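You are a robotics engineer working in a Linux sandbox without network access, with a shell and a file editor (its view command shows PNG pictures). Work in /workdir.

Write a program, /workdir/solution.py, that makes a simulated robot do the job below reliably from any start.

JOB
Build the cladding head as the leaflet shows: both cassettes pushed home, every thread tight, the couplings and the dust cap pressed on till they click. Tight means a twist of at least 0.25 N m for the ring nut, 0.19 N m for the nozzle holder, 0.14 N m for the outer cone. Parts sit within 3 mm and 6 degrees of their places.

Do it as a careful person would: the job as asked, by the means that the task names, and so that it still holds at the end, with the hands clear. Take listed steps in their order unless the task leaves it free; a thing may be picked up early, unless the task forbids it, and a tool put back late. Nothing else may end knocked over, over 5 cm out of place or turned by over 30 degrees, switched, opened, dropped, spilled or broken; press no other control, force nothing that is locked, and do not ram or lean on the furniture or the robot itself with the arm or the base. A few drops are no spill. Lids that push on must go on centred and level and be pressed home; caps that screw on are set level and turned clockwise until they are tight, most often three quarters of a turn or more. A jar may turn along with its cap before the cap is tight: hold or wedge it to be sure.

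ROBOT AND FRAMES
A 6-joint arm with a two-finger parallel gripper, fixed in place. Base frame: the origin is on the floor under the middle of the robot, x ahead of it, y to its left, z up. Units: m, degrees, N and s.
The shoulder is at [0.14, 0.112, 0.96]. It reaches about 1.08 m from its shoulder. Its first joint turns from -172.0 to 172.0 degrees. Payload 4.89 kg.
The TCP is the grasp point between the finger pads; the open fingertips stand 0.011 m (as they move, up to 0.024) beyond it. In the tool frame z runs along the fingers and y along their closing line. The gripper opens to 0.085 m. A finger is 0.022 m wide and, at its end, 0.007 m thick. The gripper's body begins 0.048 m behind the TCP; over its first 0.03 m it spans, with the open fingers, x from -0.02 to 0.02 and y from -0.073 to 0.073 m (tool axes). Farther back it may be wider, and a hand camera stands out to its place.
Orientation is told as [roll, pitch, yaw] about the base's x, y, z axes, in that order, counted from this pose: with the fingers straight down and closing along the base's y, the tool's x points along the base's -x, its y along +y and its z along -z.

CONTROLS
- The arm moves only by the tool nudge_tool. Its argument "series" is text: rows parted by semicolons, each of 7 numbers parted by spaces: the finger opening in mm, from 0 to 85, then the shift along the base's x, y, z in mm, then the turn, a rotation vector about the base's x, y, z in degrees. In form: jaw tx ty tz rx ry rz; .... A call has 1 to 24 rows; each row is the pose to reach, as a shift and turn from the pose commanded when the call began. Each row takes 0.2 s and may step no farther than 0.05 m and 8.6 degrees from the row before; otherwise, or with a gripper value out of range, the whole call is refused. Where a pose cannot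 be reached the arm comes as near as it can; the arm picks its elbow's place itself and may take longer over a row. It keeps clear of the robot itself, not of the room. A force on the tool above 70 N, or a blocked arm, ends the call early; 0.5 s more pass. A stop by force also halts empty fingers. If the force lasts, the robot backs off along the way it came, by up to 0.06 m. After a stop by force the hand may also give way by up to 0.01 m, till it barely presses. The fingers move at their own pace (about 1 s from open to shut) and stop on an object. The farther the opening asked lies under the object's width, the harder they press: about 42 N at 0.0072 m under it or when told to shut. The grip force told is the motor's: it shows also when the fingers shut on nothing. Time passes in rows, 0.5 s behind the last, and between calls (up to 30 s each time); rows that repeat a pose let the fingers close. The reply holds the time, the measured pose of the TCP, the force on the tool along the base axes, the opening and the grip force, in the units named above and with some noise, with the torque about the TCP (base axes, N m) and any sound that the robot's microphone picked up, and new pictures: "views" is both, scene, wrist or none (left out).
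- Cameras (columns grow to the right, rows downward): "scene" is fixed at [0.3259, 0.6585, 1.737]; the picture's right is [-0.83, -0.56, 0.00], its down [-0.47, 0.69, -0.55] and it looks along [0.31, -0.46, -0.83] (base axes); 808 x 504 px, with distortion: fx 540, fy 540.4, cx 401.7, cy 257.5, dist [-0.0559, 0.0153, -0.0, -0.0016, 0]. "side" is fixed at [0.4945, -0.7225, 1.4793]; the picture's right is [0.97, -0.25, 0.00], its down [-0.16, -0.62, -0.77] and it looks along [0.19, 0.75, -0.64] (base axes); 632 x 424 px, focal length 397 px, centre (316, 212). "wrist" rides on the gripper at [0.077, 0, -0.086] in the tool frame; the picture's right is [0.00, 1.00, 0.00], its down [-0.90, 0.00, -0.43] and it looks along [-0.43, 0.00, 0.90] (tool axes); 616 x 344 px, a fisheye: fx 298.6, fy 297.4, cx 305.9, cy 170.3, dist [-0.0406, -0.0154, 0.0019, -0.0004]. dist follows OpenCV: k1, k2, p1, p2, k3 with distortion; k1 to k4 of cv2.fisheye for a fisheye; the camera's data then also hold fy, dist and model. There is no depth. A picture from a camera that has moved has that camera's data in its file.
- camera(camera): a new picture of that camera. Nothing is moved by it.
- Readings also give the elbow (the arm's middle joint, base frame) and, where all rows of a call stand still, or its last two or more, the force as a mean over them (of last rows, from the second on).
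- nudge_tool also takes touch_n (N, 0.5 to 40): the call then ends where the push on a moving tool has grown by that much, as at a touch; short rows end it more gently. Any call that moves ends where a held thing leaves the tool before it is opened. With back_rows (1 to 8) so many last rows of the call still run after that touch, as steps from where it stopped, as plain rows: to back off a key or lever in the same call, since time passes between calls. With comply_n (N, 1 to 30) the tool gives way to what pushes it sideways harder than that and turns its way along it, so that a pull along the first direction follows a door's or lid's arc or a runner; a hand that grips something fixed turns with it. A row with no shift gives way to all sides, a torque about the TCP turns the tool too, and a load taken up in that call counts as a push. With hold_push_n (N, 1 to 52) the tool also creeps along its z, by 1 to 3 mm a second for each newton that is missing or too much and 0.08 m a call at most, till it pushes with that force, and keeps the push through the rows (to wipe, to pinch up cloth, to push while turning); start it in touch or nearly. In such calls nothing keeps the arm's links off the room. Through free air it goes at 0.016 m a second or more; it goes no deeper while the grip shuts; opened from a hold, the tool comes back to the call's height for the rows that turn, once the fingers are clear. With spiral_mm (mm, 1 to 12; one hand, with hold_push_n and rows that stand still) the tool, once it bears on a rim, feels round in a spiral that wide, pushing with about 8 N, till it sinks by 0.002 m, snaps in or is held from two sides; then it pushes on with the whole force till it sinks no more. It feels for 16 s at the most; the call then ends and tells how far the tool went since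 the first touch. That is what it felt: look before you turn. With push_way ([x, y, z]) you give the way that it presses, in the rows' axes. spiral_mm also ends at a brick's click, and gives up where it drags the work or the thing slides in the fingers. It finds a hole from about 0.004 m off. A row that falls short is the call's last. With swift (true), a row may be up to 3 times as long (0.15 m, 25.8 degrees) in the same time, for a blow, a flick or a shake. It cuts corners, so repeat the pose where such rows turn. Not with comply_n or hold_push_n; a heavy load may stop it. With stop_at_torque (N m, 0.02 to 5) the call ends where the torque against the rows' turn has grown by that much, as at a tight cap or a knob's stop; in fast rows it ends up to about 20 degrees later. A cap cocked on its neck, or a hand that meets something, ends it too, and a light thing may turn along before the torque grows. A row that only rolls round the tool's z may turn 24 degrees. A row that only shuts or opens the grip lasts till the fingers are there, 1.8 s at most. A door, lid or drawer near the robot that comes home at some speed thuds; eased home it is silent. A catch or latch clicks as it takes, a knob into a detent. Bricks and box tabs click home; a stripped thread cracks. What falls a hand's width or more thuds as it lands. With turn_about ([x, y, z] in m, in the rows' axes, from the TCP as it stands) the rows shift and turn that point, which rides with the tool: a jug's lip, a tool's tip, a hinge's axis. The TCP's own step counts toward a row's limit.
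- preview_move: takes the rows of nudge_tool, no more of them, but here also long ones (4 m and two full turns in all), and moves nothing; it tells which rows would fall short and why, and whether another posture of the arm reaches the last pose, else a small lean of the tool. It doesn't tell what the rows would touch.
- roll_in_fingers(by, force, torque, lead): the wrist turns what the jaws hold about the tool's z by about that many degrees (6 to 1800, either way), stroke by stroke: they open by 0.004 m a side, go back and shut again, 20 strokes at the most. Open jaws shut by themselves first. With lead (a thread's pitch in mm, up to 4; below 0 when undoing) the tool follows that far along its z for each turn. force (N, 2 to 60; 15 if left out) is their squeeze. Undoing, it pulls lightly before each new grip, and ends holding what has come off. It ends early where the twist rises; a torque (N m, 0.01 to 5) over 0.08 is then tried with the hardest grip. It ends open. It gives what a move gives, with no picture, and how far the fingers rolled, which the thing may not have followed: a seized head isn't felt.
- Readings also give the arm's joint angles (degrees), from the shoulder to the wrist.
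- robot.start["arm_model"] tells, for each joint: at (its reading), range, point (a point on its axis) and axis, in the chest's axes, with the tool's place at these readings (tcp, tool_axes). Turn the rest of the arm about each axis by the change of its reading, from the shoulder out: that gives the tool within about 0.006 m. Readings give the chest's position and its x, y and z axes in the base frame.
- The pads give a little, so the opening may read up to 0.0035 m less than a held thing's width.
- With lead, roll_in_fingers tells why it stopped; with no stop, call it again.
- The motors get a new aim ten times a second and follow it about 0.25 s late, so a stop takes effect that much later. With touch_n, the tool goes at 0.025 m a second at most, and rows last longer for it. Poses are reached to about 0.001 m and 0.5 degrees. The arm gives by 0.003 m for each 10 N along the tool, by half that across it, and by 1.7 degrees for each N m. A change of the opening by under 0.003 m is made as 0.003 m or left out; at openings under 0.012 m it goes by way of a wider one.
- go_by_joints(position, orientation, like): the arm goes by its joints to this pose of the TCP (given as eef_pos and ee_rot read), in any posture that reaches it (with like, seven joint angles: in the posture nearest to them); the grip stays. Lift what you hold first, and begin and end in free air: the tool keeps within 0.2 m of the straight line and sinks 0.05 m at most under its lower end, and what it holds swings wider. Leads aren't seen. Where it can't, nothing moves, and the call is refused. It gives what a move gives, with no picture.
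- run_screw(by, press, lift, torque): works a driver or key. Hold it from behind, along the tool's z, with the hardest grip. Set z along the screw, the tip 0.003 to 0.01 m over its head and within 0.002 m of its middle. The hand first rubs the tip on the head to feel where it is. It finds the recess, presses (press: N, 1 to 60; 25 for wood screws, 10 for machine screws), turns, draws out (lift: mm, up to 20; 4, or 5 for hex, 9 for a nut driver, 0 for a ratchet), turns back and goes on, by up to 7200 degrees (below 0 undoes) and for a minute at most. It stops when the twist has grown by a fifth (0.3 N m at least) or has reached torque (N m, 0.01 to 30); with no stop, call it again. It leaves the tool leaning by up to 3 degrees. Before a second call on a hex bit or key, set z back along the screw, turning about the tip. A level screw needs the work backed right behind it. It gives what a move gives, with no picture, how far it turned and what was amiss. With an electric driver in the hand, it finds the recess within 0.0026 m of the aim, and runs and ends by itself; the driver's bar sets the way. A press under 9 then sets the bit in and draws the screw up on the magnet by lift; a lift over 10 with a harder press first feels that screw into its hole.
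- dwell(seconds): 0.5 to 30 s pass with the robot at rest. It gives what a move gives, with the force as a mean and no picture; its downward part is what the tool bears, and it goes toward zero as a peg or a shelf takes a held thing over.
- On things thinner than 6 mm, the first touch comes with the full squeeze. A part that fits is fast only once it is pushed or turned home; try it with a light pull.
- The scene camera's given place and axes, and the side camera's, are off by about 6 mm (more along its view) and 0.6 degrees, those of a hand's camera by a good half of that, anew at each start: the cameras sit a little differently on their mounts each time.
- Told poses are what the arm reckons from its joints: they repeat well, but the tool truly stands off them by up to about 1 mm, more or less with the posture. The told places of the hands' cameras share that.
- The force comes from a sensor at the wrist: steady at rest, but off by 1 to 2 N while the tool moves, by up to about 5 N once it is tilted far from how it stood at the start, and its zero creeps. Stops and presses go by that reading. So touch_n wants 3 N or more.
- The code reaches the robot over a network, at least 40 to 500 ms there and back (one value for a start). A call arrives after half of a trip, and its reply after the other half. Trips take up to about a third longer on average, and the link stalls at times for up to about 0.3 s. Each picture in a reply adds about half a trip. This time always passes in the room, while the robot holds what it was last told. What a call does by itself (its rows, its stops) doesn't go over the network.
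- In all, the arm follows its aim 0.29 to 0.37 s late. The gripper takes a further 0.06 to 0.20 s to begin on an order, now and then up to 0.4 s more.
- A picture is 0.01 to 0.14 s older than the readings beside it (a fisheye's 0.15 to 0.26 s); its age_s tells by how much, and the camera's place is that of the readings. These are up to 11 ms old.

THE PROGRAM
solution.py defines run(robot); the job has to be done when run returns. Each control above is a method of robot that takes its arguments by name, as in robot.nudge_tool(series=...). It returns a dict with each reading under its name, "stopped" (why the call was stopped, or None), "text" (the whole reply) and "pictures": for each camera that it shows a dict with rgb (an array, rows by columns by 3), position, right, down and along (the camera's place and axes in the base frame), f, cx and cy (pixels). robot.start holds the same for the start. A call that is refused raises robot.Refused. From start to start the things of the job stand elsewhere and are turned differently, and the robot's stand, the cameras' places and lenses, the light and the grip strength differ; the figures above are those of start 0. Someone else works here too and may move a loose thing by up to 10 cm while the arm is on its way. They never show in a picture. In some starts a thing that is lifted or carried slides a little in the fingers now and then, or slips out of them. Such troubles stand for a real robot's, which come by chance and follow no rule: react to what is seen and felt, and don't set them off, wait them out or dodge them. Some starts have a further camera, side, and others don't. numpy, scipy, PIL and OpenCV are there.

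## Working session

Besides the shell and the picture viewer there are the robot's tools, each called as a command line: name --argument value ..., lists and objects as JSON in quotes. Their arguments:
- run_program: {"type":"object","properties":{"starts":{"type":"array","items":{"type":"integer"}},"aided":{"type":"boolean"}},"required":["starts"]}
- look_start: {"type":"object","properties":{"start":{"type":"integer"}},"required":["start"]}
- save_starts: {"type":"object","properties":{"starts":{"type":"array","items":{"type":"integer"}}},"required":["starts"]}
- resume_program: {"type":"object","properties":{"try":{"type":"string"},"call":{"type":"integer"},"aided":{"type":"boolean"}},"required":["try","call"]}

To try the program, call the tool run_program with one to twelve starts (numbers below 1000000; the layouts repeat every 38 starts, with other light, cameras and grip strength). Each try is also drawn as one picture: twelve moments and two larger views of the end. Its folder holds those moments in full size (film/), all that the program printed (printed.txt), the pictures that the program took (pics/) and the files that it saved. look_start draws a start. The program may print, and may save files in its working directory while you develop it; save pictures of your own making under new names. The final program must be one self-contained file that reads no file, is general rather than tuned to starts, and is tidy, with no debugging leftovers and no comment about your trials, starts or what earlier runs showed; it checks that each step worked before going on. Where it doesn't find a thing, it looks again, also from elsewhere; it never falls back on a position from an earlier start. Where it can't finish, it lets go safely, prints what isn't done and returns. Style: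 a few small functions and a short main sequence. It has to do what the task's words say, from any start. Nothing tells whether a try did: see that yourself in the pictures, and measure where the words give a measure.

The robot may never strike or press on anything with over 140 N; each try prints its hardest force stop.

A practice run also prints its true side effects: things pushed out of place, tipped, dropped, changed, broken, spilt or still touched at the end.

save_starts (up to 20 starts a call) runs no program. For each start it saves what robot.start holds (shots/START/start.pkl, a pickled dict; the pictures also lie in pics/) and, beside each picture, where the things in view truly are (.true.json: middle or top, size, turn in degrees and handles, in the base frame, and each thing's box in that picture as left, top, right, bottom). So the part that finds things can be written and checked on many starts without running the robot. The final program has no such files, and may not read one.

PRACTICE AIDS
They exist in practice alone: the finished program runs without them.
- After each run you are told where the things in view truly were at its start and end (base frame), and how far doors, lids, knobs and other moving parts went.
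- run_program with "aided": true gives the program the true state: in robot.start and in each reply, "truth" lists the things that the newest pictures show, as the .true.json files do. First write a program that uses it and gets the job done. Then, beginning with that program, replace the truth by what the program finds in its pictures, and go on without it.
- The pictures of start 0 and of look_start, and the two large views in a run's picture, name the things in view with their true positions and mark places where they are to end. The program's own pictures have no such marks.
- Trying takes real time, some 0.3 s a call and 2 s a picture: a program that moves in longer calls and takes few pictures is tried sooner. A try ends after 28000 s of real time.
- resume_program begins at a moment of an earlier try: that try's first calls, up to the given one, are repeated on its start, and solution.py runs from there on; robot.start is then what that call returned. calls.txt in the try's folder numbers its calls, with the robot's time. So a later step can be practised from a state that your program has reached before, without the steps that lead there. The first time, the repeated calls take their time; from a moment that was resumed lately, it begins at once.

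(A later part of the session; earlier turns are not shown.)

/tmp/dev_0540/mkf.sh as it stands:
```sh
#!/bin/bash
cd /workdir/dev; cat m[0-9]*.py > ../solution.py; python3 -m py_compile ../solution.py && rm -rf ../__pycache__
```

```bash
cd /workdir; dev/mkf.sh; cat dev/m00_head.py dev/m10_arm.py dev/m20_mesh.py dev/m30_view.py
```

```text
"""Builds the cladding head in the order of its leaflet.

Lengths are in millimetres, angles in degrees, poses are 4x4 matrices in the base frame.
"""
import itertools
import re
from collections import namedtuple
from contextlib import suppress

import cv2
import numpy as np
from numpy.linalg import inv, norm
from scipy.ndimage import gaussian_filter1d
from scipy.optimize import linear_sum_assignment
from scipy.spatial import cKDTree
from scipy.spatial.transform import Rotation

X, Y, Z = np.eye(3)


class Trouble(Exception):
    """A step did not work out."""


class Changed(Trouble):
    """Things were not where the plan had them; they have been noted, and a new plan is due."""


class DeadEnd(Trouble):
    """Trying again would not help."""


# ---------------------------------------------------------------- geometry

def unit(v):
    v = np.asarray(v, float)
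    return v / (norm(v, axis=-1, keepdims=True) + 1e-12)


def pose(place=(0, 0, 0), axes=np.eye(3)):
    T = np.eye(4)
    T[:3, :3], T[:3, 3] = axes, place
    return T


def shift(x=0., y=0., z=0.):
    return pose((x, y, z))


def turn(vector):
    return pose(axes=Rotation.from_rotvec(np.asarray(vector, float), degrees=True).as_matrix())


def turn_of(T):
    return Rotation.from_matrix(T[:3, :3]).as_rotvec(degrees=True)


def carry(T, points):
    return np.asarray(points) @ T[:3, :3].T + T[:3, 3]


def nudged(T, step):
    """T after a small shift and turn, both in its own axes."""
    return T @ pose(step[:3]) @ turn(step[3:6])


def between(A, B, share):
    """The pose at this share of the straight way from A to B."""
    T = turn(share * turn_of(B @ inv(A))) @ A
    T[:3, 3] = A[:3, 3] + share * (B[:3, 3] - A[:3, 3])
    return T


def angle_between(a, b):
    return np.degrees(np.arccos(np.clip(unit(a) @ unit(b), -1, 1)))


def heading_of(v):
    return np.degrees(np.arctan2(v[1], v[0]))


def wrapped(angle, period=360):
    return (angle + period / 2) % period - period / 2


DOWN = turn(180 * Y)


def tool_at(place, heading, lean=0.):
    """Tool pose with the fingers down, then leaning towards the heading, the camera behind them."""
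    return pose(place) @ turn(heading * Z) @ turn(-lean * Y) @ DOWN


# ---------------------------------------------------------------- kinematics

SHOULDER = np.array([60., 0, 960])
UPPER_ARM, FOREARM, SIDESTEP, WRIST_LINK, HAND_LINK = 425., 392., 134., 100., 242.
JOINT_RANGE = np.array([[-100, 165], [-90, 107], [14, 158], [-60, 255], [22, 146], [-171, 171]])


def arm_frames(q):
    """The tool's pose and the arm's corner points at the six joint angles."""
    out, side = turn(q[0] * Z)[:3, :2].T

    def ray(angle):
        return out * np.sin(np.radians(angle)) + Z * np.cos(np.radians(angle))

    pitch = q[1] + q[2] - q[3]
    elbow = SHOULDER + UPPER_ARM * ray(q[1])
    fore = elbow + FOREARM * ray(q[1] + q[2])
    wrist = fore + SIDESTEP * side
    knuckle = wrist + WRIST_LINK * ray(pitch + 90)
    T = turn(q[0] * Z) @ turn(pitch * Y) @ turn((90 - q[4]) * X) @ DOWN @ turn(q[5] * Z)
    T[:3, 3] = knuckle + HAND_LINK * T[:3, 2]
    return T, np.array([elbow, fore, wrist, knuckle])


def joints_for(T, spare=0.):
    """Joint angles for a tool pose, elbow up; None if it is out of reach or near a joint's end."""
    x_axis, z_axis = T[:3, 0], T[:3, 2]
    knuckle = T[:3, 3] - HAND_LINK * z_axis - SHOULDER
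    span = np.hypot(*knuckle[:2])
    if span < 2 * SIDESTEP:
        return None
    base = np.arctan2(knuckle[1], knuckle[0]) - np.arcsin(SIDESTEP / span)
    out, side = np.array([np.cos(base), np.sin(base), 0]), np.array([-np.sin(base), np.cos(base), 0])
    link = unit(np.cross(z_axis, side))
    wrist = knuckle - WRIST_LINK * link
    r, z = wrist @ out, wrist[2]
    bend = (r * r + z * z - UPPER_ARM ** 2 - FOREARM ** 2) / (2 * UPPER_ARM * FOREARM)
    if abs(bend) >= 1:
        return None
    elbow = np.arccos(bend)
    upper = np.arctan2(r, z) - np.arctan2(FOREARM * np.sin(elbow), UPPER_ARM + FOREARM * bend)
    pitch = np.arctan2(-link[2], link @ out)
    roll = np.arctan2(x_axis @ np.cross(link, z_axis), -x_axis @ link)
    q = np.degrees([base, upper, elbow, upper + elbow - pitch, np.arccos(z_axis @ side), roll])
    inside = (q > JOINT_RANGE[:, 0] + spare) & (q < JOINT_RANGE[:, 1] - spare)
    return q if inside.all() else None


# ---------------------------------------------------------------- moving the arm

class Arm:
    """Sends rows to the robot and keeps its last readings."""

    def __init__(self, robot):
        self.robot, self.jaw, self.clicked, self.leaning, self.barred = robot, 85., False, False, []
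        self.note(robot.start, moved_itself=True)
        self.tare()

    def note(self, reply, moved_itself=False):
        axes = Rotation.from_euler("xyz", reply["ee_rot"], degrees=True).as_matrix()
        self.reply = reply
        self.pose = pose(1000 * np.array(reply["eef_pos"]), axes) @ DOWN
        self.joints = np.delete(reply["joint angles"], 2)
        self.force = np.array(reply["wrist_force"])
        self.gap, self.squeeze = 1000 * reply["finger_gap"], reply["finger_force"]
        self.clicked |= bool(re.search("heard:.*(snap|click)", reply.get("text", "")))
        if moved_itself:
            self.aim = self.pose
        was_leaning, self.leaning = self.leaning, "leant on" in reply.get("text", "")
        if self.leaning and not was_leaning:
            self.bar(self.pose)
            raise Trouble("the arm has met something")
        return reply

    def follow(self, poses, jaw=None, views="none", **options):
        """Runs through the poses; True unless something stopped the arm on the way."""
        self.jaw = self.jaw if jaw is None else float(np.clip(jaw, 0, 85))
        poses = list(poses)
        while poses:
            goal = poses[-1]
            steps = [np.r_[T[:3, 3] - self.aim[:3, 3], turn_of(T @ inv(self.aim))] for T in poses[:24]]
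            count = 1
            while count < len(steps) and norm(steps[count][3:] - steps[count - 1][3:]) < 8.5:
                count += 1
            rows = "; ".join(" ".join(f"{v:.3f}" for v in (self.jaw, *step)) for step in steps[:count])
            self.aim, poses = poses[count - 1], poses[count:]
            reply = self.robot.nudge_tool(series=rows, views="none" if poses else views, **options)
            if "out of reach" in reply["text"]:
                self.bar(goal)
            cut_short = bool(reply["stopped"]) or "out of reach" in reply["text"]
            at_rest = count > 2 and np.allclose(steps[count - 3], steps[count - 1])
            self.note(reply, cut_short or at_rest or "hold_push_n" in options or "comply_n" in options)
            if cut_short:
                return False
        return True

    def tare(self):
        self.zero = self.force

    def load(self):
        return self.force - self.zero

    def relax(self):
        """Gives way to what pushes on the hand, so that nothing springs when the fingers open."""
        for _ in range(5):
            if norm(self.load()) > 2.5:
                self.line(pose(.35 * self.load()) @ self.aim, rest=1)
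        self.aim = self.pose

    def push(self, way, force):
        """Pushes on in short steps till something clicks or pushes back with this force."""
        for _ in range(int(force / 2)):
            if not self.clicked and -self.load() @ way < force:
                self.line(pose(1.5 * way) @ self.aim, rest=1)

    def bar(self, T):
        """Notes a pose that the arm did not get to, so that later plans avoid its posture."""
        self.barred += [q for q in [joints_for(T, -8)] if q is not None]

    def line(self, goal, step=40., rest=0, **options):
        """Goes straight to the goal, by rows of at most this many millimetres."""
        far = max(norm(goal[:3, 3] - self.aim[:3, 3]) / step, norm(turn_of(goal @ inv(self.aim))) / 8)
        shares = np.linspace(0, 1, int(np.ceil(far)) + 1)[1:] if far else [1.]
        return self.follow([between(self.aim, goal, s) for s in shares] + [goal] * rest, **options)

    def sweep(self, stations, rest=0, **options):
        """Goes through the joint postures, evenly in the joints."""
        return self.follow(swept_poses(stations) + [arm_frames(stations[-1])[0]] * rest, **options)

    def set_jaw(self, jaw, rest=1, **options):
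        return self.follow([self.aim] * rest, jaw, **options)

    def feel_for_hole(self, way):
        self.follow([self.aim] * 4, hold_push_n=9, spiral_mm=3.5, push_way=list(way))
        self.relax()

    def roll(self, **options):
        return self.note(self.robot.roll_in_fingers(**options), moved_itself=True)

    def holds(self):
        """Whether something keeps the fingers from closing as far as they were told."""
        return self.gap > self.jaw + 2 and self.squeeze > 7


def swept_poses(stations):
    """Tool poses along the joint postures, no farther apart than a row may be."""
    poses = []
    for a, b in zip(stations, stations[1:]):
        for count in itertools.count(max(1, int(np.abs(b - a).max() / 8))):
            leg = [arm_frames(a + s * (b - a))[0] for s in np.linspace(0, 1, count + 1)]
            if all(norm(B[:3, 3] - A[:3, 3]) < 44 and norm(turn_of(B @ inv(A))) < 7.6
                   for A, B in zip(leg, leg[1:])):
                break
        poses += leg[1:]
    return poses


# ---------------------------------------------------------------- meshes

def lathe(colour, *outline, at=np.eye(4), sides=36):
    """A turned piece from its (radius, height) outline, given from the bottom outwards and up."""
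    r, z = np.array(outline, float).T
    around = np.exp(2j * np.pi * np.arange(sides) / sides) * (1 + 3.3 / sides ** 2)
    flat = r[:, None] * around
    return carry(at, np.stack([flat.real, flat.imag, z[:, None] + 0 * flat.real], -1)), colour


def prism(colour, corners, low, high, at=np.eye(4)):
    """An upright piece over a convex anticlockwise polygon."""
    rim = np.array(corners, float)
    hub = 0 * rim + rim.mean(0)
    rings = [np.c_[ring, np.full(len(rim), z)] for ring, z in ((hub, low), (rim, low), (rim, high), (hub, high))]
    return carry(at, rings), colour


def block(colour, xs, ys, zs, at=np.eye(4)):
    (x0, x1), (y0, y1) = sorted(xs), sorted(ys)
    return prism(colour, [(x0, y0), (x1, y0), (x1, y1), (x0, y1)], *sorted(zs), at)


def disc(colour, radius, at, rise=0.05):
    """A round mark on a face, such as a hole."""
    return lathe(colour, (radius, 0), (radius, rise), (0, rise), at=at)


def ring(colour, bore, radius, height):
    return lathe(colour, (bore, 0), (radius, 0), (radius, height), (bore, height), (bore, 0))


class Shape:
    """Flat faces with colours, points along their edges, and points all over them."""

    def __init__(self, *pieces, spacing=1.5):
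        faces, colours, edges = [], [], []
        for grid, colour in pieces:
            beside = np.roll(grid, -1, 1)
            quads = np.stack([grid[:-1], beside[:-1], beside[1:], grid[1:]], 2)
            normals = face_normals(quads)
            rims = np.stack([grid[:-1], beside[:-1], normals, np.roll(normals, 1, 0)], 2)
            seams = np.stack([grid[:-1], grid[1:], normals, np.roll(normals, 1, 1)], 2)
            edges += [rims[0 if np.allclose(grid[0], grid[-1]) else 1:].reshape(-1, 4, 3), seams.reshape(-1, 4, 3)]
            faces.append(quads.reshape(-1, 4, 3))
            colours += [colour] * len(faces[-1])
        self.faces, self.colours = np.concatenate(faces), np.array(colours)
        self.normals = face_normals(self.faces)
        self.sample_edges(np.concatenate(edges), spacing)
        self.skin = skin_points(self.faces, 2 * spacing)
        corners = self.faces.reshape(-1, 3)
        self.centre = (corners.min(0) + corners.max(0)) / 2
        self.radius = norm(corners - self.centre, axis=1).max()

    def sample_edges(self, edges, spacing):
        length = norm(edges[:, 1] - edges[:, 0], axis=1)
        fold = (edges[:, 2] * edges[:, 3]).sum(1)
        counts = np.where((length > 0.3) & (fold < 0.9999), np.ceil(length / spacing), 0).astype(int)
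        which = np.repeat(np.arange(len(edges)), counts)
        share = (np.concatenate([np.arange(n) for n in counts]) + 0.5) / counts[which]
        along = (edges[:, 1] - edges[:, 0])[which]
        self.edge_points = edges[which, 0] + share[:, None] * along
        self.edge_steps = along / counts[which, None]
        self.edge_normals, self.edge_sharp = edges[which, 2:], fold[which] < 0.5

    def fronts(self, eye):
        return ((eye - self.faces[:, 0]) * self.normals).sum(1) > 0

    def hides(self, eye, points):
        """Which of the points lie behind this shape, seen from the eye (all in its own frame)."""
        front = self.fronts(eye)
        quads, normals = self.faces[front] - eye, self.normals[front]
        rays = points - eye
        rays = (rays - 0.8 * unit(rays)).astype(np.float32)
        hit = rays @ normals.T.astype(np.float32) < (quads[:, 0] * normals).sum(1)
        for corner in range(4):
            hit &= rays @ np.cross(quads[:, corner - 1], quads[:, corner]).T.astype(np.float32) <= 0
        return hit.any(1)

    def outline(self, eye):
        """Numbers of the edge points that show from the eye."""
        facing = np.einsum("nk,njk->nj", unit(eye - self.edge_points), self.edge_normals)
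        shown = np.flatnonzero((facing.prod(1) < 0) | (self.edge_sharp & (facing.min(1) > 0)))
        return shown[~self.hides(eye, self.edge_points[shown])]


def face_normals(quads):
    return unit(np.cross(quads[..., 2, :] - quads[..., 0, :], quads[..., 3, :] - quads[..., 1, :]))


def skin_points(faces, spacing):
    points = []
    for a, b, c, d in faces:
        u, v = (np.linspace(0, 1, int(max(norm(p - q), norm(r - s)) / spacing) + 2)[:, None]
                for p, q, r, s in ((a, b, c, d), (a, d, b, c)))
        points.append(((a + u * (b - a)) * (1 - v[:, None]) + (d + u * (c - d)) * v[:, None]).reshape(-1, 3))
    points = np.concatenate(points)
    return points[np.unique(np.round(points / spacing * 1.3), axis=0, return_index=True)[1]]


# ---------------------------------------------------------------- pictures

NOMINAL_MOUNT = shift(77, 0, -86) @ turn(-25.5 * Y) @ turn(90 * Z)
WIDE_REACHES = (8, 6, 4, 3, 2, 1.5, 1, 1)


class View:
    """A picture of the hand's fisheye camera with the tool pose and the opening it was taken at."""

    def __init__(self, picture, tool, gap, mount):
        self.rgb = np.asarray(picture["rgb"], np.float32)
        self.focal = np.array([picture["f"], picture["fy"]])
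        self.middle = np.array([picture["cx"], picture["cy"]])
        self.bend = np.r_[np.array(picture["dist"])[3::-1], 1]
        self.size = np.array(self.rgb.shape[1::-1])
        self.tool, self.hand = tool, (hand_shape(gap), tool)
        self.remount(mount)

    def remount(self, mount):
        self.pose = self.tool @ mount
        self.eye = self.pose[:3, 3]

    def project(self, points):
        local = (np.asarray(points) - self.eye) @ self.pose[:3, :3]
        off = np.hypot(local[..., 0], local[..., 1]) + 1e-9
        angle = np.minimum(np.arctan2(off, local[..., 2]), 1.5)
        return self.middle + self.focal * local[..., :2] * (angle * np.polyval(self.bend, angle ** 2) / off)[..., None]

    def rays(self, pixels):
        flat = (np.asarray(pixels) - self.middle) / self.focal
        angle = off = norm(flat, axis=-1, keepdims=True) + 1e-9
        for _ in range(6):
            angle = off / np.polyval(self.bend, angle ** 2)
        return np.concatenate([flat / off * np.sin(angle), np.cos(angle)], -1) @ self.pose[:3, :3].T

    def on_level(self, pixels, height):
        rays = self.rays(pixels)
        return self.eye + rays * (height - self.eye[2]) / np.minimum(rays[..., 2:], -1e-3)

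    def shows(self, pixels, border=4):
        inside = ((pixels > border) & (pixels < self.size - 1 - border)).all(-1)
        return inside & (norm(pixels - self.middle, axis=-1) < self.size[0] / 2 - 12 - border)


def sample(image, pixels, how=cv2.INTER_CUBIC):
    return cv2.remap(image, pixels.astype(np.float32), None, how, borderMode=cv2.BORDER_REPLICATE)


def edge_terms(shape, T, view, reach, others=()):
    """Searches the picture across each visible edge of a shape at the pose T.

    Gives, for each edge point: its place, the pixels that it moves across the edge for each
    millimetre, the pixels from it to the edge in the picture, its length and that edge's strength.
    """
    shown = shape.outline(carry(inv(T), view.eye))
    points = carry(T, shape.edge_points[shown])
    keep = view.shows(view.project(points))
    for other, place in [view.hand, *others]:
        back = inv(place)
        keep[keep] = ~other.hides(carry(back, view.eye), carry(back, points[keep]))
    shown, points = shown[keep], points[keep]
    if not len(points):
        return np.zeros((0, 3)), np.zeros((0, 3)), *np.zeros((3, 0))
    pixels = view.project(points)
    slopes = np.stack([view.project(points + 0.05 * axis) - pixels for axis in (X, Y, Z)], -1) / 0.05
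    along = np.einsum("njk,nk->nj", slopes, shape.edge_steps[shown] @ T[:3, :3].T)
    across = unit(along[:, ::-1] * (1, -1))
    offsets = np.arange(-np.ceil(2 * reach) - 2, np.ceil(2 * reach) + 2.1, 0.5)
    lines = pixels[:, None] + offsets[:, None] * across[:, None]
    profile = sum(sample(view.rgb, lines + s * unit(along)[:, None]) for s in (-0.8, 0.8)) / 2
    strength = 2 * norm(gaussian_filter1d(profile, 1.2, axis=1, order=1), axis=-1)
    peak = (strength[:, 1:-1] >= strength[:, :-2]) & (strength[:, 1:-1] >= strength[:, 2:])
    best = 1 + np.argmax(peak * np.sqrt(strength[:, 1:-1]) * np.exp(-0.5 * (offsets[1:-1] / reach) ** 2), axis=1)
    before, top, after = (strength[np.arange(len(best)), best + k] for k in (-1, 0, 1))
    found = offsets[best] + 0.25 * np.clip((after - before) / (2 * top - before - after + 1e-6), -1, 1)
    return points, np.einsum("nj,njk->nk", across, slopes), found, norm(along, axis=1), top


def robust_step(rows, found, length, strength, reach, firmness, step):
    """The change of a step that best brings the edges to where they were found, ignoring strays."""
    trust, change = np.minimum(length, 4) / 4 * np.clip((strength - 3) / 20, 0, 1), 0 * step
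    for width in (0.9, 0.63, 0.45):
        weighted = rows.T * trust / (1 + ((found - rows @ change) / (width * reach)) ** 2) ** 2
        change = np.linalg.solve(weighted @ rows + firmness, weighted @ found - firmness @ step)
    return change


def motion_rows(points, slopes, frame):
    """How far edge points move in the picture for a shift and a turn in the frame's axes."""
    axes = frame[:3, :3]
    return np.c_[slopes @ axes, np.radians(np.cross(points - frame[:3, 3], slopes) @ axes)]


def fit(shape, T, views, slack, frame=None, others=(), reaches=(4, 3, 2, 1.5, 1, 1)):
    """Moves a pose till the shape's edges lie on those in the pictures.

    slack tells how far it is likely to be off along and about the axes of the frame.
    """
    frame = pose(carry(T, shape.centre)) if frame is None else frame
    firmness = np.diag(1 / np.maximum(slack, 1e-3) ** 2)
    inner, step = inv(frame) @ T, np.zeros(6)
    for reach in reaches:
        moved = nudged(frame, step)
        points, slopes, found, length, strength = map(np.concatenate, zip(
            *(edge_terms(shape, moved @ inner, view, reach, others) for view in views)))
        rows = motion_rows(points, slopes, pose(moved[:3, 3], frame[:3, :3]))
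        step += robust_step(rows, found, length, strength, reach, firmness, step)
    return nudged(frame, step) @ inner


def edge_tally(shape, T, view, others=()):
    """The length of a shape's edges that the picture bears out, and that of all its visible edges."""
    _, _, found, length, strength = edge_terms(shape, T, view, 1, others)
    return (length * (abs(found) < 0.9) * (strength > 6)).sum(), length.sum() + 10


def edge_match(shape, T, view, others=()):
    return np.divide(*edge_tally(shape, T, view, others))
```

```bash
cd /workdir; cat dev/m40_parts.py dev/m50_plan.py
```

```text
# ---------------------------------------------------------------- the parts

TABLE = 740.
STEEL, DARK, WHITE, YELLOW, ORANGE, RED, GREEN, BLUE, BROWN, BRASS, COPPER, GLASS, CLOTH = range(13)
PORTS = {RED: shift(20, 62, 66), BLUE: shift(-20, 62, 66), GREEN: shift(0, -62, 66)}
SLOTS = {YELLOW: 18.55, ORANGE: 42.55}
SOCKETS = [turn(a * Z) @ shift(51.5, 0, 27.5) @ turn(-15 * Y) for a in (45, -45, 135, -135)]


def body_shapes():
    """The body's post and ports alone, then with its housing, then also with its foot plate."""
    face = shift(-38, 0, 0) @ turn(-90 * Y)
    post = [lathe(STEEL, (12, 66), (12, 108), (0, 108)),
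            block(STEEL, (-8.5, 8.5), (-8.5, 8.5), (108, 128)),
            lathe(STEEL, (7.8, 128), (7.8, 168), (0, 168)),
            *(lathe(colour, (11.55, 0), (11.55, .1), (4.75, .1), (4.75, 0), at=T) for colour, T in PORTS.items())]
    housing = [block(DARK, (-38, 38), (-82, 82), (10, 66)),
               *(block(DARK, (z + .25, z + 12.65), (-20.4, 20.4), (0, .05), face) for z in SLOTS.values())]
    plate = block(STEEL, (-52, 52), (-104, 104), (0, 10))
    return Shape(*post), Shape(*housing, *post), Shape(*housing, *post, plate, spacing=2.5)


def cassette_shape(colour):
    return Shape(prism(colour, [(0, -20), (56, -20), (58.2, -17.8), (58.2, 17.8), (56, 20), (0, 20)], .5, 12.4),
                 block(colour, (-4.4, 0), (-24.7, 24.7), (0, 15)), block(colour, (-27, -4.4), (-6.9, 6.9), (1, 15)),
                 disc(GLASS, 15.7, shift(38.2, 0, 12.4)))


def coupling_shape(colour):
    return Shape(lathe(STEEL, (0, 0), (3.2, 0), (4, .8), (4, 14)),
                 lathe(colour, (4, 14), (7.85, 14), (7.85, 32.8), (6.6, 34), (4.5, 34)),
                 lathe(STEEL, (4.5, 34), (4.5, 41), (0, 41)), disc(STEEL, 2.9, shift(z=41)))


def carrier_shape():
    arm = [(19, -11), (50, -11)] + [(56 + 12.6 * np.cos(a), 12.6 * np.sin(a)) for a in np.linspace(-1.8, 1.8, 17)]
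    return Shape(lathe(STEEL, (0, 0), (22.1, 0), (22.1, 24.4), (0, 24.4)),
                 block(CLOTH, (-8.7, 8.7), (-8.7, 8.7), (24.4, 24.45)),
                 *(prism(STEEL, arm + [(50, 11), (19, 11)], 0, 10, turn(a * Z)) for a in (45, -45, 135, -135)),
                 *(lathe(STEEL, (9, -18), (9, 0), (4.4, 0), (4.4, -14), (0, -14), at=T, sides=24) for T in SOCKETS))


POST_AND_PORTS, BODY, BODY_AND_PLATE = body_shapes()
RACK_HOLES = [(x, y, 20) for x in (-23, 23) for y in (-69, -23, 23, 69)]
RACK_SHAPE = Shape(block(DARK, (-46, 46), (-92, 92), (0, 20)), *(disc(DARK, 5.6, pose(p)) for p in RACK_HOLES),
                   spacing=2.5)
LEAFLET = Shape(prism(WHITE, [(0, 0), (150, 0), (150, 260)], -212, 212, turn(90 * X)), spacing=4)
JET_SHAPE = Shape(lathe(COPPER, (0, 0), (3.2, 0), (3.8, .6), (3.8, 15), (7.1, 16.7), (7.1, 28.8), (3.1, 28.8),
                        (3.1, 40.5), (1.7, 47.5), (0, 47.5)))
INNER_SHAPE = Shape(lathe(BRASS, (0, 0), (4, 0), (4, 6), (7.5, 8), (8, 10.4), (8, 15.5), (2, 36.5), (0, 36.5)))
HOLDER_SHAPE = Shape(lathe(BRASS, (0, 14), (8.5, 14), (8.5, 0), (17, 0), (17, 20), (10, 20), (10, 28), (5.6, 28),
                           (5.6, 18), (0, 18)))
OUTER_SHAPE = Shape(lathe(COPPER, (0, 10), (10.3, 10), (10.3, 0), (15, 0), (15, 10.5), (8, 29.6), (5.6, 29.6),
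                          (5.6, 36.8), (3.9, 36.8), (3.9, 30), (0, 30)))
CAP_SHAPE = Shape(lathe(RED, (0, 0), (9.8, 0), (9.8, 13.8), (0, 13.8)), disc(RED, 6.6, turn(180 * X)))


def patch_points(xs, zs):
    across = np.linspace(*xs, 9 if xs[0] < xs[1] else 1)
    return np.array([(x, 0, z) for x in across for z in np.arange(zs[0], zs[1] + .1, .5)])


class Kind:
    """A sort of part: its shape, where the pads may take it, and how it may rest on the table.

    The pads close along its y on a band between two heights, and keep above its floor. It looks the
    same after a turn by its period (0: any). Its tilts are those at which it comes to rest, the
    handiest one first. It can be fitted by a hand at one of its leans.
    """

    def __init__(self, name, colour, shape, width, band, floor=1.5, period=0, tilts=(0,), leans=range(0, 71, 5),
                 span=(0, 0)):
        self.name, self.colour, self.shape, self.waist = name, colour, shape, np.mean(band) * Z
        self.floor, self.period, self.tilts, self.leans = floor, period, tilts, leans
        self.grips = [(twist, width, patch_points(span, band), [(-X, 7.2)] * (period == 360))
                      for twist in ((0, 45) if period == 90 else (0,))]
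        self.rests = [self.grounded(turn(tilt * Y)) for tilt in tilts]

    def spare_grips(self, standing):
        """Grips that are good enough to move it: a cassette by its sides, a lying part by its ends."""
        if self.period == 360:
            return [(0, 40, patch_points((8, 30), (2, 12)), [(X, 3)])]
        middle = self.shape.centre + np.array([(x, y, 0) for x in np.arange(-3, 3.1, .5) for y in (-2, 0, 2)])
        return [] if standing else [(twist, 2 * self.shape.centre[2], middle, []) for twist in (90, -90)]

    def middle(self, T):
        return carry(T, self.shape.centre)

    def lift(self, T):
        """How far above the table its lowest point is."""
        return carry(T, self.shape.faces)[..., 2].min() - TABLE

    def grounded(self, T):
        return shift(z=-self.lift(T)) @ T

    def resting_tilt(self, T):
        return min(self.tilts, key=lambda tilt: abs(tilt - angle_between(T[:3, 2], Z)))

    def settled(self, T):
        """The resting pose that it falls into when it is let go at T."""
        tilt = self.resting_tilt(T)
        rest = turn(heading_of(T[:3, 2] if tilt % 180 else np.cross(T[:3, 1], Z)) * Z) @ turn(tilt * Y)
        return self.grounded(pose(self.middle(T) - self.middle(rest)) @ rest)

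    def lookalikes(self, T):
        """Other resting poses that can be mistaken for T: turned end for end, or stood up."""
        others = [turn(180 * Z) @ T, np.eye(4)] if abs(T[2, 2]) < .9 else [T @ turn(180 * X)] * (180 in self.tilts)
        others = [pose(carry(T, self.waist) - carry(other, self.waist)) @ other for other in others]
        return [shift(z=self.lift(T) - self.lift(other)) @ other for other in others]

    def righting_tilts(self, tilt):
        """Tilts at which to let go of it so that it comes to rest at the next handier tilt."""
        handier = max((other for other in self.tilts if self.tilts[0] <= other < tilt), default=None)
        return () if handier is None else (55, 65) if tilt - handier == 180 else (handier, handier + 12)


def ring_kind(name, colour, bore, radius, height, **more):
    return Kind(name, colour, Shape(ring(colour, bore, radius, height)), 2 * radius, (1, height - .5), **more)


RACK = Kind("rack", DARK, RACK_SHAPE, 92, (2, 19), period=180)
LENS, WINDOW = (Kind(name, colour, cassette_shape(colour), 13.8, (2, 14), period=360, tilts=(0, 180), span=(-26, -7))
                for name, colour in (("lens cassette", YELLOW), ("window cassette", ORANGE)))
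COUPLINGS = [Kind(name + " coupling", colour, coupling_shape(colour), 15.8, (15, 33), 11, tilts=(90, 0, 180))
             for name, colour in (("red", RED), ("blue", BLUE), ("green", GREEN))]
INSULATOR = ring_kind("insulator ring", WHITE, 12.5, 26, 10)
JACKET = ring_kind("cooling jacket", BLUE, 12.5, 28, 22, tilts=(0, 90))
SPACER = ring_kind("spacer ring", DARK, 12.5, 23, 10)
CARRIER = Kind("jet carrier", STEEL, carrier_shape(), 44.2, (11, 24), 11.5, period=90)
DIFFUSER = ring_kind("gas diffuser", BROWN, 8.6, 18, 10)
NUT = ring_kind("ring nut", STEEL, 8.7, 21, 14, tilts=(0, 90), leans=(0,))
HOLDER = Kind("nozzle holder", BRASS, HOLDER_SHAPE, 34, (2, 19), 3, tilts=(0, 90, 180), leans=(0,))
INNER = Kind("inner cone", BRASS, INNER_SHAPE, 16, (9, 15.5), 7.5, tilts=(0, 106))
OUTER = Kind("outer cone", COPPER, OUTER_SHAPE, 30, (1, 10.5), tilts=(0, 110), leans=(0,))
JET = Kind("powder jet", COPPER, JET_SHAPE, 14.2, (17.5, 28.5), 16.5, tilts=(90, 0))
CAP = Kind("dust cap", RED, CAP_SHAPE, 19.8, (2, 13), -1, tilts=(0, 90, 180))


# ---------------------------------------------------------------- keeping clear

HOVER, CARRYING_HEIGHT = 50., 60.
FROM_ABOVE = np.outer((0, 5, 22, HOVER), Z)


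def fingertip(gap):
    """How far the fingertips stand beyond the TCP."""
    return np.sqrt(57.2 ** 2 - (gap / 2 - 6) ** 2) - 32.8


def hand_boxes(gap):
    """Low and high corners of the boxes that hold the hand's half at positive y."""
    t, h = fingertip(gap), gap / 2
    return np.array([[(-11, h, t - 38), (11, h + 7.5, t)], [(-9, h, t - 38), (9, h + 14, t - 8)],
                     [(-15, h, t - 60), (15, h + 19, t - 33)], [(-12, h, t - 75), (12, h + 37, t - 38)],
                     [(-20, 0, -95), (20, max(62, h + 33), -48)], [(0, 0, -125), (88, 13, -82)],
                     [(60, 0, -125), (98, 13, -98)], [(-57, 0, -120), (0, 13, -78)]])


def hand_shape(gap):
    """The hand as its own camera sees it."""
    boxes, t, h = hand_boxes(gap), fingertip(gap), gap / 2
    across = pose(axes=np.c_[Y, Z, X])
    half = [*(block(DARK, *box.T) for box in boxes[[0, 1, 3]]),
            prism(DARK, [(6, -83), (19, -83), (h + 13, t - 36), (h, t - 36)], -20, 20, across),
            prism(DARK, [(40, -80), (66, -80), (66, -68), (h + 33, t - 42), (h + 20, t - 42)], -12, 12, across)]
    return Shape(*half, *((carry(turn(180 * Z), grid), colour) for grid, colour in half), spacing=30)


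def hand_distance(local, boxes, far):
    """The least distance of points, given in the tool's frame, from the hand."""
    x, y, z = local.T[0], abs(local.T[1]), local.T[2]
    low, high = boxes[:, 0].min(0) - far, boxes[:, 1].max(0) + far
    near = (z < high[2]) & (y < high[1]) & (x > low[0]) & (x < high[0]) & (z > -290)
    x, y, z, boxes = x[near], y[near], z[near], boxes.astype(np.float32)
    squares = sum(np.maximum(np.maximum(boxes[:, 0, k, None] - v, v - boxes[:, 1, k, None]), 0) ** 2
                  for k, v in enumerate((x, y, z)))
    barrel = np.maximum(np.hypot(x, y) - 40, 0) ** 2 + np.maximum(z + 80, 0) ** 2
    return float(np.sqrt(min(squares.min(initial=far ** 2), barrel.min(initial=far ** 2))))


def link_balls(q):
    """The middles and radii of balls that hold the forearm and the wrist."""
    T, corners = arm_frames(q)
    corners = np.r_[corners, [T[:3, 3]]]
    shares = (.4, .55, .7, .85, .95, 1.03), (.25, .6, 1), (-.2, .5, 1), (-.08, .2)
    middles = np.vstack([a + np.outer(share, b - a) for a, b, share in zip(corners, corners[1:], shares)])
    return middles, np.where(np.arange(len(middles)) < len(shares[0]), 70, 54)


class Room:
    """Points on all the things that the arm has to keep clear of."""

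    def __init__(self, points, barred):
        self.points, self.tree, self.barred = points.T.astype(np.float32, order="C"), cKDTree(points), barred

    def clearance(self, T, boxes, far=40.):
        """The least distance of the hand's boxes and the arm's links from those points."""
        q = joints_for(T, -8)
        if q is None or any(abs(q - other).max() < 10 for other in self.barred):
            return -1.
        middles, radii = link_balls(q)
        links = np.minimum(self.tree.query(middles, distance_upper_bound=radii[0] + far)[0], middles[:, 2] - TABLE)
        back = inv(T).astype(np.float32)
        return min(hand_distance((back[:3, :3] @ self.points + back[:3, 3:]).T, boxes, far), *(links - radii))

    def in_sight(self, eye, place):
        """Whether nothing stands between an eye and a place."""
        return self.tree.query(np.linspace(place + 22 * unit(eye - place), eye, 30))[0].min() > 6


def heights(T, boxes):
    """How high each of the hand's boxes stands above the table."""
    up = T[2, :3] * (1, 0, 1) - (0, abs(T[2, 1]), 0)
    return T[2, 3] - TABLE + np.minimum(boxes[:, 0] * up, boxes[:, 1] * up).sum(1)


def raised(T, height):
    """The pose at this height or higher, drawn in towards the shoulder as far as the reach asks."""
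    T = shift(z=max(0, TABLE + height - T[2, 3])) @ T
    inward = unit((SHOULDER - T[:3, 3]) * (1, 1, 0))
    for distance in (0, 15, 30, 50, 80, 120, -50, -100):
        q = joints_for(pose(distance * inward) @ T)
        if q is not None:
            return q


def route(room, start, goal, boxes):
    """Joint postures for a way to the goal over all that stands between, and the room that it has to spare."""
    ends, choices = [joints_for(start, -8), joints_for(goal)], [(-np.inf, None)]
    tight = min(20, *(room.clearance(T, boxes) - 2 for T in (start, goal)))
    if norm((goal - start)[:3, 3]) < 90 and norm(turn_of(goal @ inv(start))) < 25 and all(q is not None for q in ends):
        if all(room.clearance(T, boxes) > tight for T in swept_poses(ends)):
            return 0, ends
    for height in (0, 130, 190, 250, 310, 380, 450):
        middle = [raised(T, height) for T in (start, goal)]
        if any(q is None for q in ends + middle):
            continue
        climbs = swept_poses([ends[0], middle[0]]) + swept_poses([middle[1], ends[1]])
        margin = min([room.clearance(T, boxes) - tight for T in climbs]
                     + [min(room.clearance(T, boxes) - 28, heights(T, boxes).min() - 70) for T in swept_poses(middle)])
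        choices.append((margin, [ends[0], *middle, ends[1]]))
        if margin >= 0:
            break
    return max(choices, key=lambda choice: choice[0])


def carrying_route(room, start, goal, boxes):
    """Like route, but unhurried and just over the table for as much of the way as is free there."""
    ends, low = [joints_for(start, -8), joints_for(goal)], []
    if heights(start, boxes).min() < CARRYING_HEIGHT and all(q is not None for q in ends):
        level = (shift(z=CARRYING_HEIGHT - heights(T, boxes).min()) @ T
                 for T in (arm_frames(q)[0] for q in np.linspace(*ends, 23)))
        low = list(itertools.takewhile(lambda T: room.clearance(T, boxes) > 15, level))
    for count in range(len(low), 0, -2):
        margin, stations = route(room, low[count - 1], goal, boxes)
        if margin >= 0:
            return margin, [ends[0], *(joints_for(T, -8) for T in low[:count - 1]), *stations]
    return route(room, start, goal, boxes)


# ---------------------------------------------------------------- choosing a grasp

ALL_ROUND = range(0, 360, 30)
Hold = namedtuple("Hold", "score tool width middle")
Grasp = namedtuple("Grasp", "score hold start goal opening")


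def pad_hold(patch, width, axes, floors):
    """The pose of a tool with these axes that covers most of a patch with its pads, above all the floors.

    A floor is a plane (normal, offset). Also gives the share of the patch that is covered.
    """
    tip = fingertip(width - 3)
    x, depth = (v.ravel() for v in np.meshgrid(np.arange(-10, 10.1, .5), np.arange(-3, 16.1, .5)))
    offsets = np.c_[x, 0 * x, tip - depth]
    spots = offsets[:, None] + (patch - patch.mean(0)) @ axes
    covered = (np.clip((10.5 - abs(spots[..., 0])) / 2, 0, 1) * np.clip((tip - spots[..., 2]) / 2, 0, 1)).mean(1)
    places = patch.mean(0) - offsets @ axes.T
    for normal, offset in floors:
        lowest = places @ normal + tip * axes[:, 2] @ normal - 11 * abs(axes[:, 0] @ normal)
        covered[lowest < offset] = -1
    best = np.argmax(covered - 0.004 * abs(x) - 0.002 * depth)
    return pose(places[best], axes), covered[best]


def ground_floor(kind, T, spare=1.5):
    """The floor, in a part's own frame, just above what it rests on."""
    return T[2, :3], TABLE + max(0, kind.lift(T)) + spare - T[2, 3]


def tilt_of(T):
    return wrapped(np.degrees(np.arctan2(-T[2, 0], T[2, 2])) - 90) + 90


def holds_on(kind, start, floor, leans, grips, put_tilt):
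    """Ways to hold a part that rests at the start and is put down at a tilt; leans count from its own axis."""
    tilt, found = tilt_of(start), {}
    for (twist, width, patch, fences), lean in itertools.product(grips, leans):
        level_leans = np.array([lean - tilt, lean - put_tilt] if twist == 0 else [lean, lean])
        if abs(level_leans[0]) > 62:
            continue
        axes, middle = turn(-tilt * Y * (twist != 0)) @ tool_at((0, 0, 0), twist, lean), patch.mean(0)
        shifts = [[], [ground_floor(kind, start, 5.5)]]
        shifts += [[(side * Z, side * middle[2] - 1)] for side in (1, -1) if abs(tilt) > 45]
        for n, aside in enumerate(shifts):
            tool, covered = pad_hold(patch, width, axes[:3, :3], [ground_floor(kind, start), floor, *fences, *aside])
            length = covered * max(np.ptp(patch[:, 2]), 5)
            if length < 2.8 or hand_distance(carry(inv(tool), kind.shape.skin), hand_boxes(width + 7), 5) < 2:
                continue
            score = min(length, 10) / 8 - (level_leans ** 2).sum() / 4000 - .4 * (n > 0)
            for flip, cost in ((0, abs(level_leans).max() / 200), (180, 0)):
                key = twist, width, lean, flip, *np.round(tool[:3, 3] / 2)
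                found.setdefault(key, Hold(score - cost, tool @ turn(flip * Z), width, middle))
    return list(found.values())


def comfort(room, poses, boxes):
    """Scores a row of tool poses: 0 with ample room and reach, less if tight, None if impossible."""
    low = heights(poses[0], boxes)
    if low[0] < 0.5 or low[1:].min() < 3:
        return None
    postures = [joints_for(T, 2) for T in poses]
    if any(q is None for q in postures) or np.ptp(postures, axis=0).max() > 90:
        return None
    if room.clearance(poses[0], boxes, far=1) < 0.4:
        return None
    room_left = low[2:].min()
    for T in poses[1:]:
        room_left = min(room_left, room.clearance(T, boxes, far=8))
        if room_left < 1.2:
            return None
    q = np.array(postures)
    strain = max(0, 32 - q[:, 2].min()) / 18 + max(0, abs(q[:, 4] - 90).max() - 45) / 25 + (q[:, 5] ** 2).max() / 1e5
    return -(max(0, 7 - room_left) / 3.5) ** 2 - strain


def best_pose(room, poses, tool, opening, offsets):
    """The score and the pose of a part at which a tool, coming by these offsets, holds it best."""
    boxes = hand_boxes(opening)
    scores = [comfort(room, [pose(offset) @ T @ tool for offset in offsets], boxes) for T in poses]
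    return max(((s, T) for s, T in zip(scores, poses) if s is not None), key=lambda c: c[0], default=(None, None))


def spun(kind, T):
    """The poses at which a part looks the same as at T; more of them far out, where few can be reached."""
    step = kind.period or (15 if norm(T[:2, 3] - SHOULDER[:2]) < 980 else 3)
    return [T @ turn(spin * Z) for spin in np.arange(0, 360, step)]


def plan_grasp(room, kind, start, holds, goals, offsets):
    """The best grasp that takes a part from its start and brings it to one of the goals by these offsets."""
    starts, best = spun(kind, start) if abs(start[2, 2]) > .9 else [start], None
    for hold, margin in sorted(itertools.product(holds, (14, 7)), key=lambda c: -c[0].score - c[1] / 10):
        score = hold.score - (14 - margin) / 10
        if best and score < best.score + 0.1:
            break
        taking, taken = best_pose(room, starts, hold.tool, hold.width + margin, FROM_ABOVE)
        if taking is not None and not (best and score + taking < best.score):
            putting, put = best_pose(room, goals, hold.tool, hold.width + 7, offsets)
            if putting is not None and not (best and score + taking + putting < best.score):
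                best = Grasp(score + taking + putting, hold, taken, put, hold.width + margin)
    return best


def score_of(choice):
    return -np.inf if choice is None else choice.score


def plan_fitting(room, kind, start, goal, offsets):
    """A grasp that brings a part straight to its place; a small lying one may be let slide the last bit."""
    grasps = []
    for short in (0, 5.5) if kind in (INNER, JET) and start[2, 2] < .9 else (0,):
        holds = holds_on(kind, start, (Z, kind.floor - short), kind.leans, kind.grips, 0)
        grasps.append(plan_grasp(room, kind, start, holds, spun(kind, goal @ shift(z=short)), offsets))
    return max(grasps, key=score_of)


def places_to_rest(kind, tilt, spots, headings=ALL_ROUND):
    """Poses of a part that touches the table at one of the spots; headings count from the arm's."""
    rest = kind.grounded(turn(tilt * Y))
    rest = pose(-kind.middle(rest) * (1, 1, 0)) @ rest
    return [shift(*spot) @ turn((heading_of(spot - SHOULDER[:2]) + heading) * Z) @ rest
            for spot in spots for heading in headings]


def plan_staging(room, kind, start, spots):
    """A grasp that sets a part down on one of the spots, righted if it can be, and turned to be handy there."""
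    def plan(put_tilt, leans, grips, headings):
        goals = places_to_rest(kind, put_tilt, spots, headings)
        holds = holds_on(kind, start, ground_floor(kind, goals[0]), leans, grips, put_tilt)
        return plan_grasp(room, kind, start, holds, goals, FROM_ABOVE)

    tilt = kind.resting_tilt(start)
    for put_tilt in kind.righting_tilts(tilt):
        grasp = plan(put_tilt, range(tilt - 60, put_tilt + 76, 5), kind.grips, ALL_ROUND)
        if score_of(grasp) > -1.6:
            return grasp._replace(score=grasp.score + .5)
    headings = (45, -45, 75, -75) if kind.period == 360 else (135, -135) if tilt % 180 else ALL_ROUND
    leans = range(-50 if tilt or kind.period == 360 else 0, tilt + 61, 5)
    return plan(tilt, leans, kind.grips + kind.spare_grips(tilt % 180 == 0), headings)


def plan_drag(room, start):
    """A grasp on a near socket of the carrier, to draw it in over the table when its hub is out of reach."""
    inward = pose(45 * unit((SHOULDER - start[:3, 3]) * (1, 1, 0)))
    grips = [(twist, 18, carry(SOCKETS[0], patch_points((0, 0), (-15, -1))), []) for twist in range(180, 271, 15)]
    holds = holds_on(CARRIER, start, (Z, CARRIER.floor), range(20, 61, 5), grips, 0)
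    grasp = plan_grasp(room, CARRIER, start, holds, spun(CARRIER, inward @ start), FROM_ABOVE)
    return grasp and grasp._replace(goal=inward @ grasp.start)


def plan_scoot(room, kind, start):
    """A place for shut fingertips on top of a part, to slide it out of a corner; best along its axis."""
    def freedom(way):
        clear = sum(min(room.tree.query(skin[::4] + far * way)[0].min(), 20) for far in (8, 35))
        return clear + 15 * abs(way @ start[:3, 2]) + 3 * way @ unit(SHOULDER - top)

    skin = carry(start, kind.shape.skin)
    top, grasps = np.r_[kind.middle(start)[:2], skin[:, 2].max()], []
    slide = 35 * max((turn(heading * Z)[:3, 0] for heading in range(0, 360, 10)), key=freedom)
    headings = heading_of(top - SHOULDER) + np.arange(0, 360, 15)
    for heading, lean, flip in itertools.product(headings, (0, 15, 30, 40), (0, 180)):
        tool = inv(start) @ tool_at(top, heading, lean) @ shift(-9 * (lean > 0), 0, -fingertip(0)) @ turn(flip * Z)
        score, _ = best_pose(room, [start], tool, 0, np.r_[FROM_ABOVE, slide + FROM_ABOVE])
        if score is not None:
            grasps.append(Grasp(score - 2.5 - lean / 60, Hold(0, tool, 0, None), start, pose(slide) @ start, 0))
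    return max(grasps, key=score_of, default=None)
```

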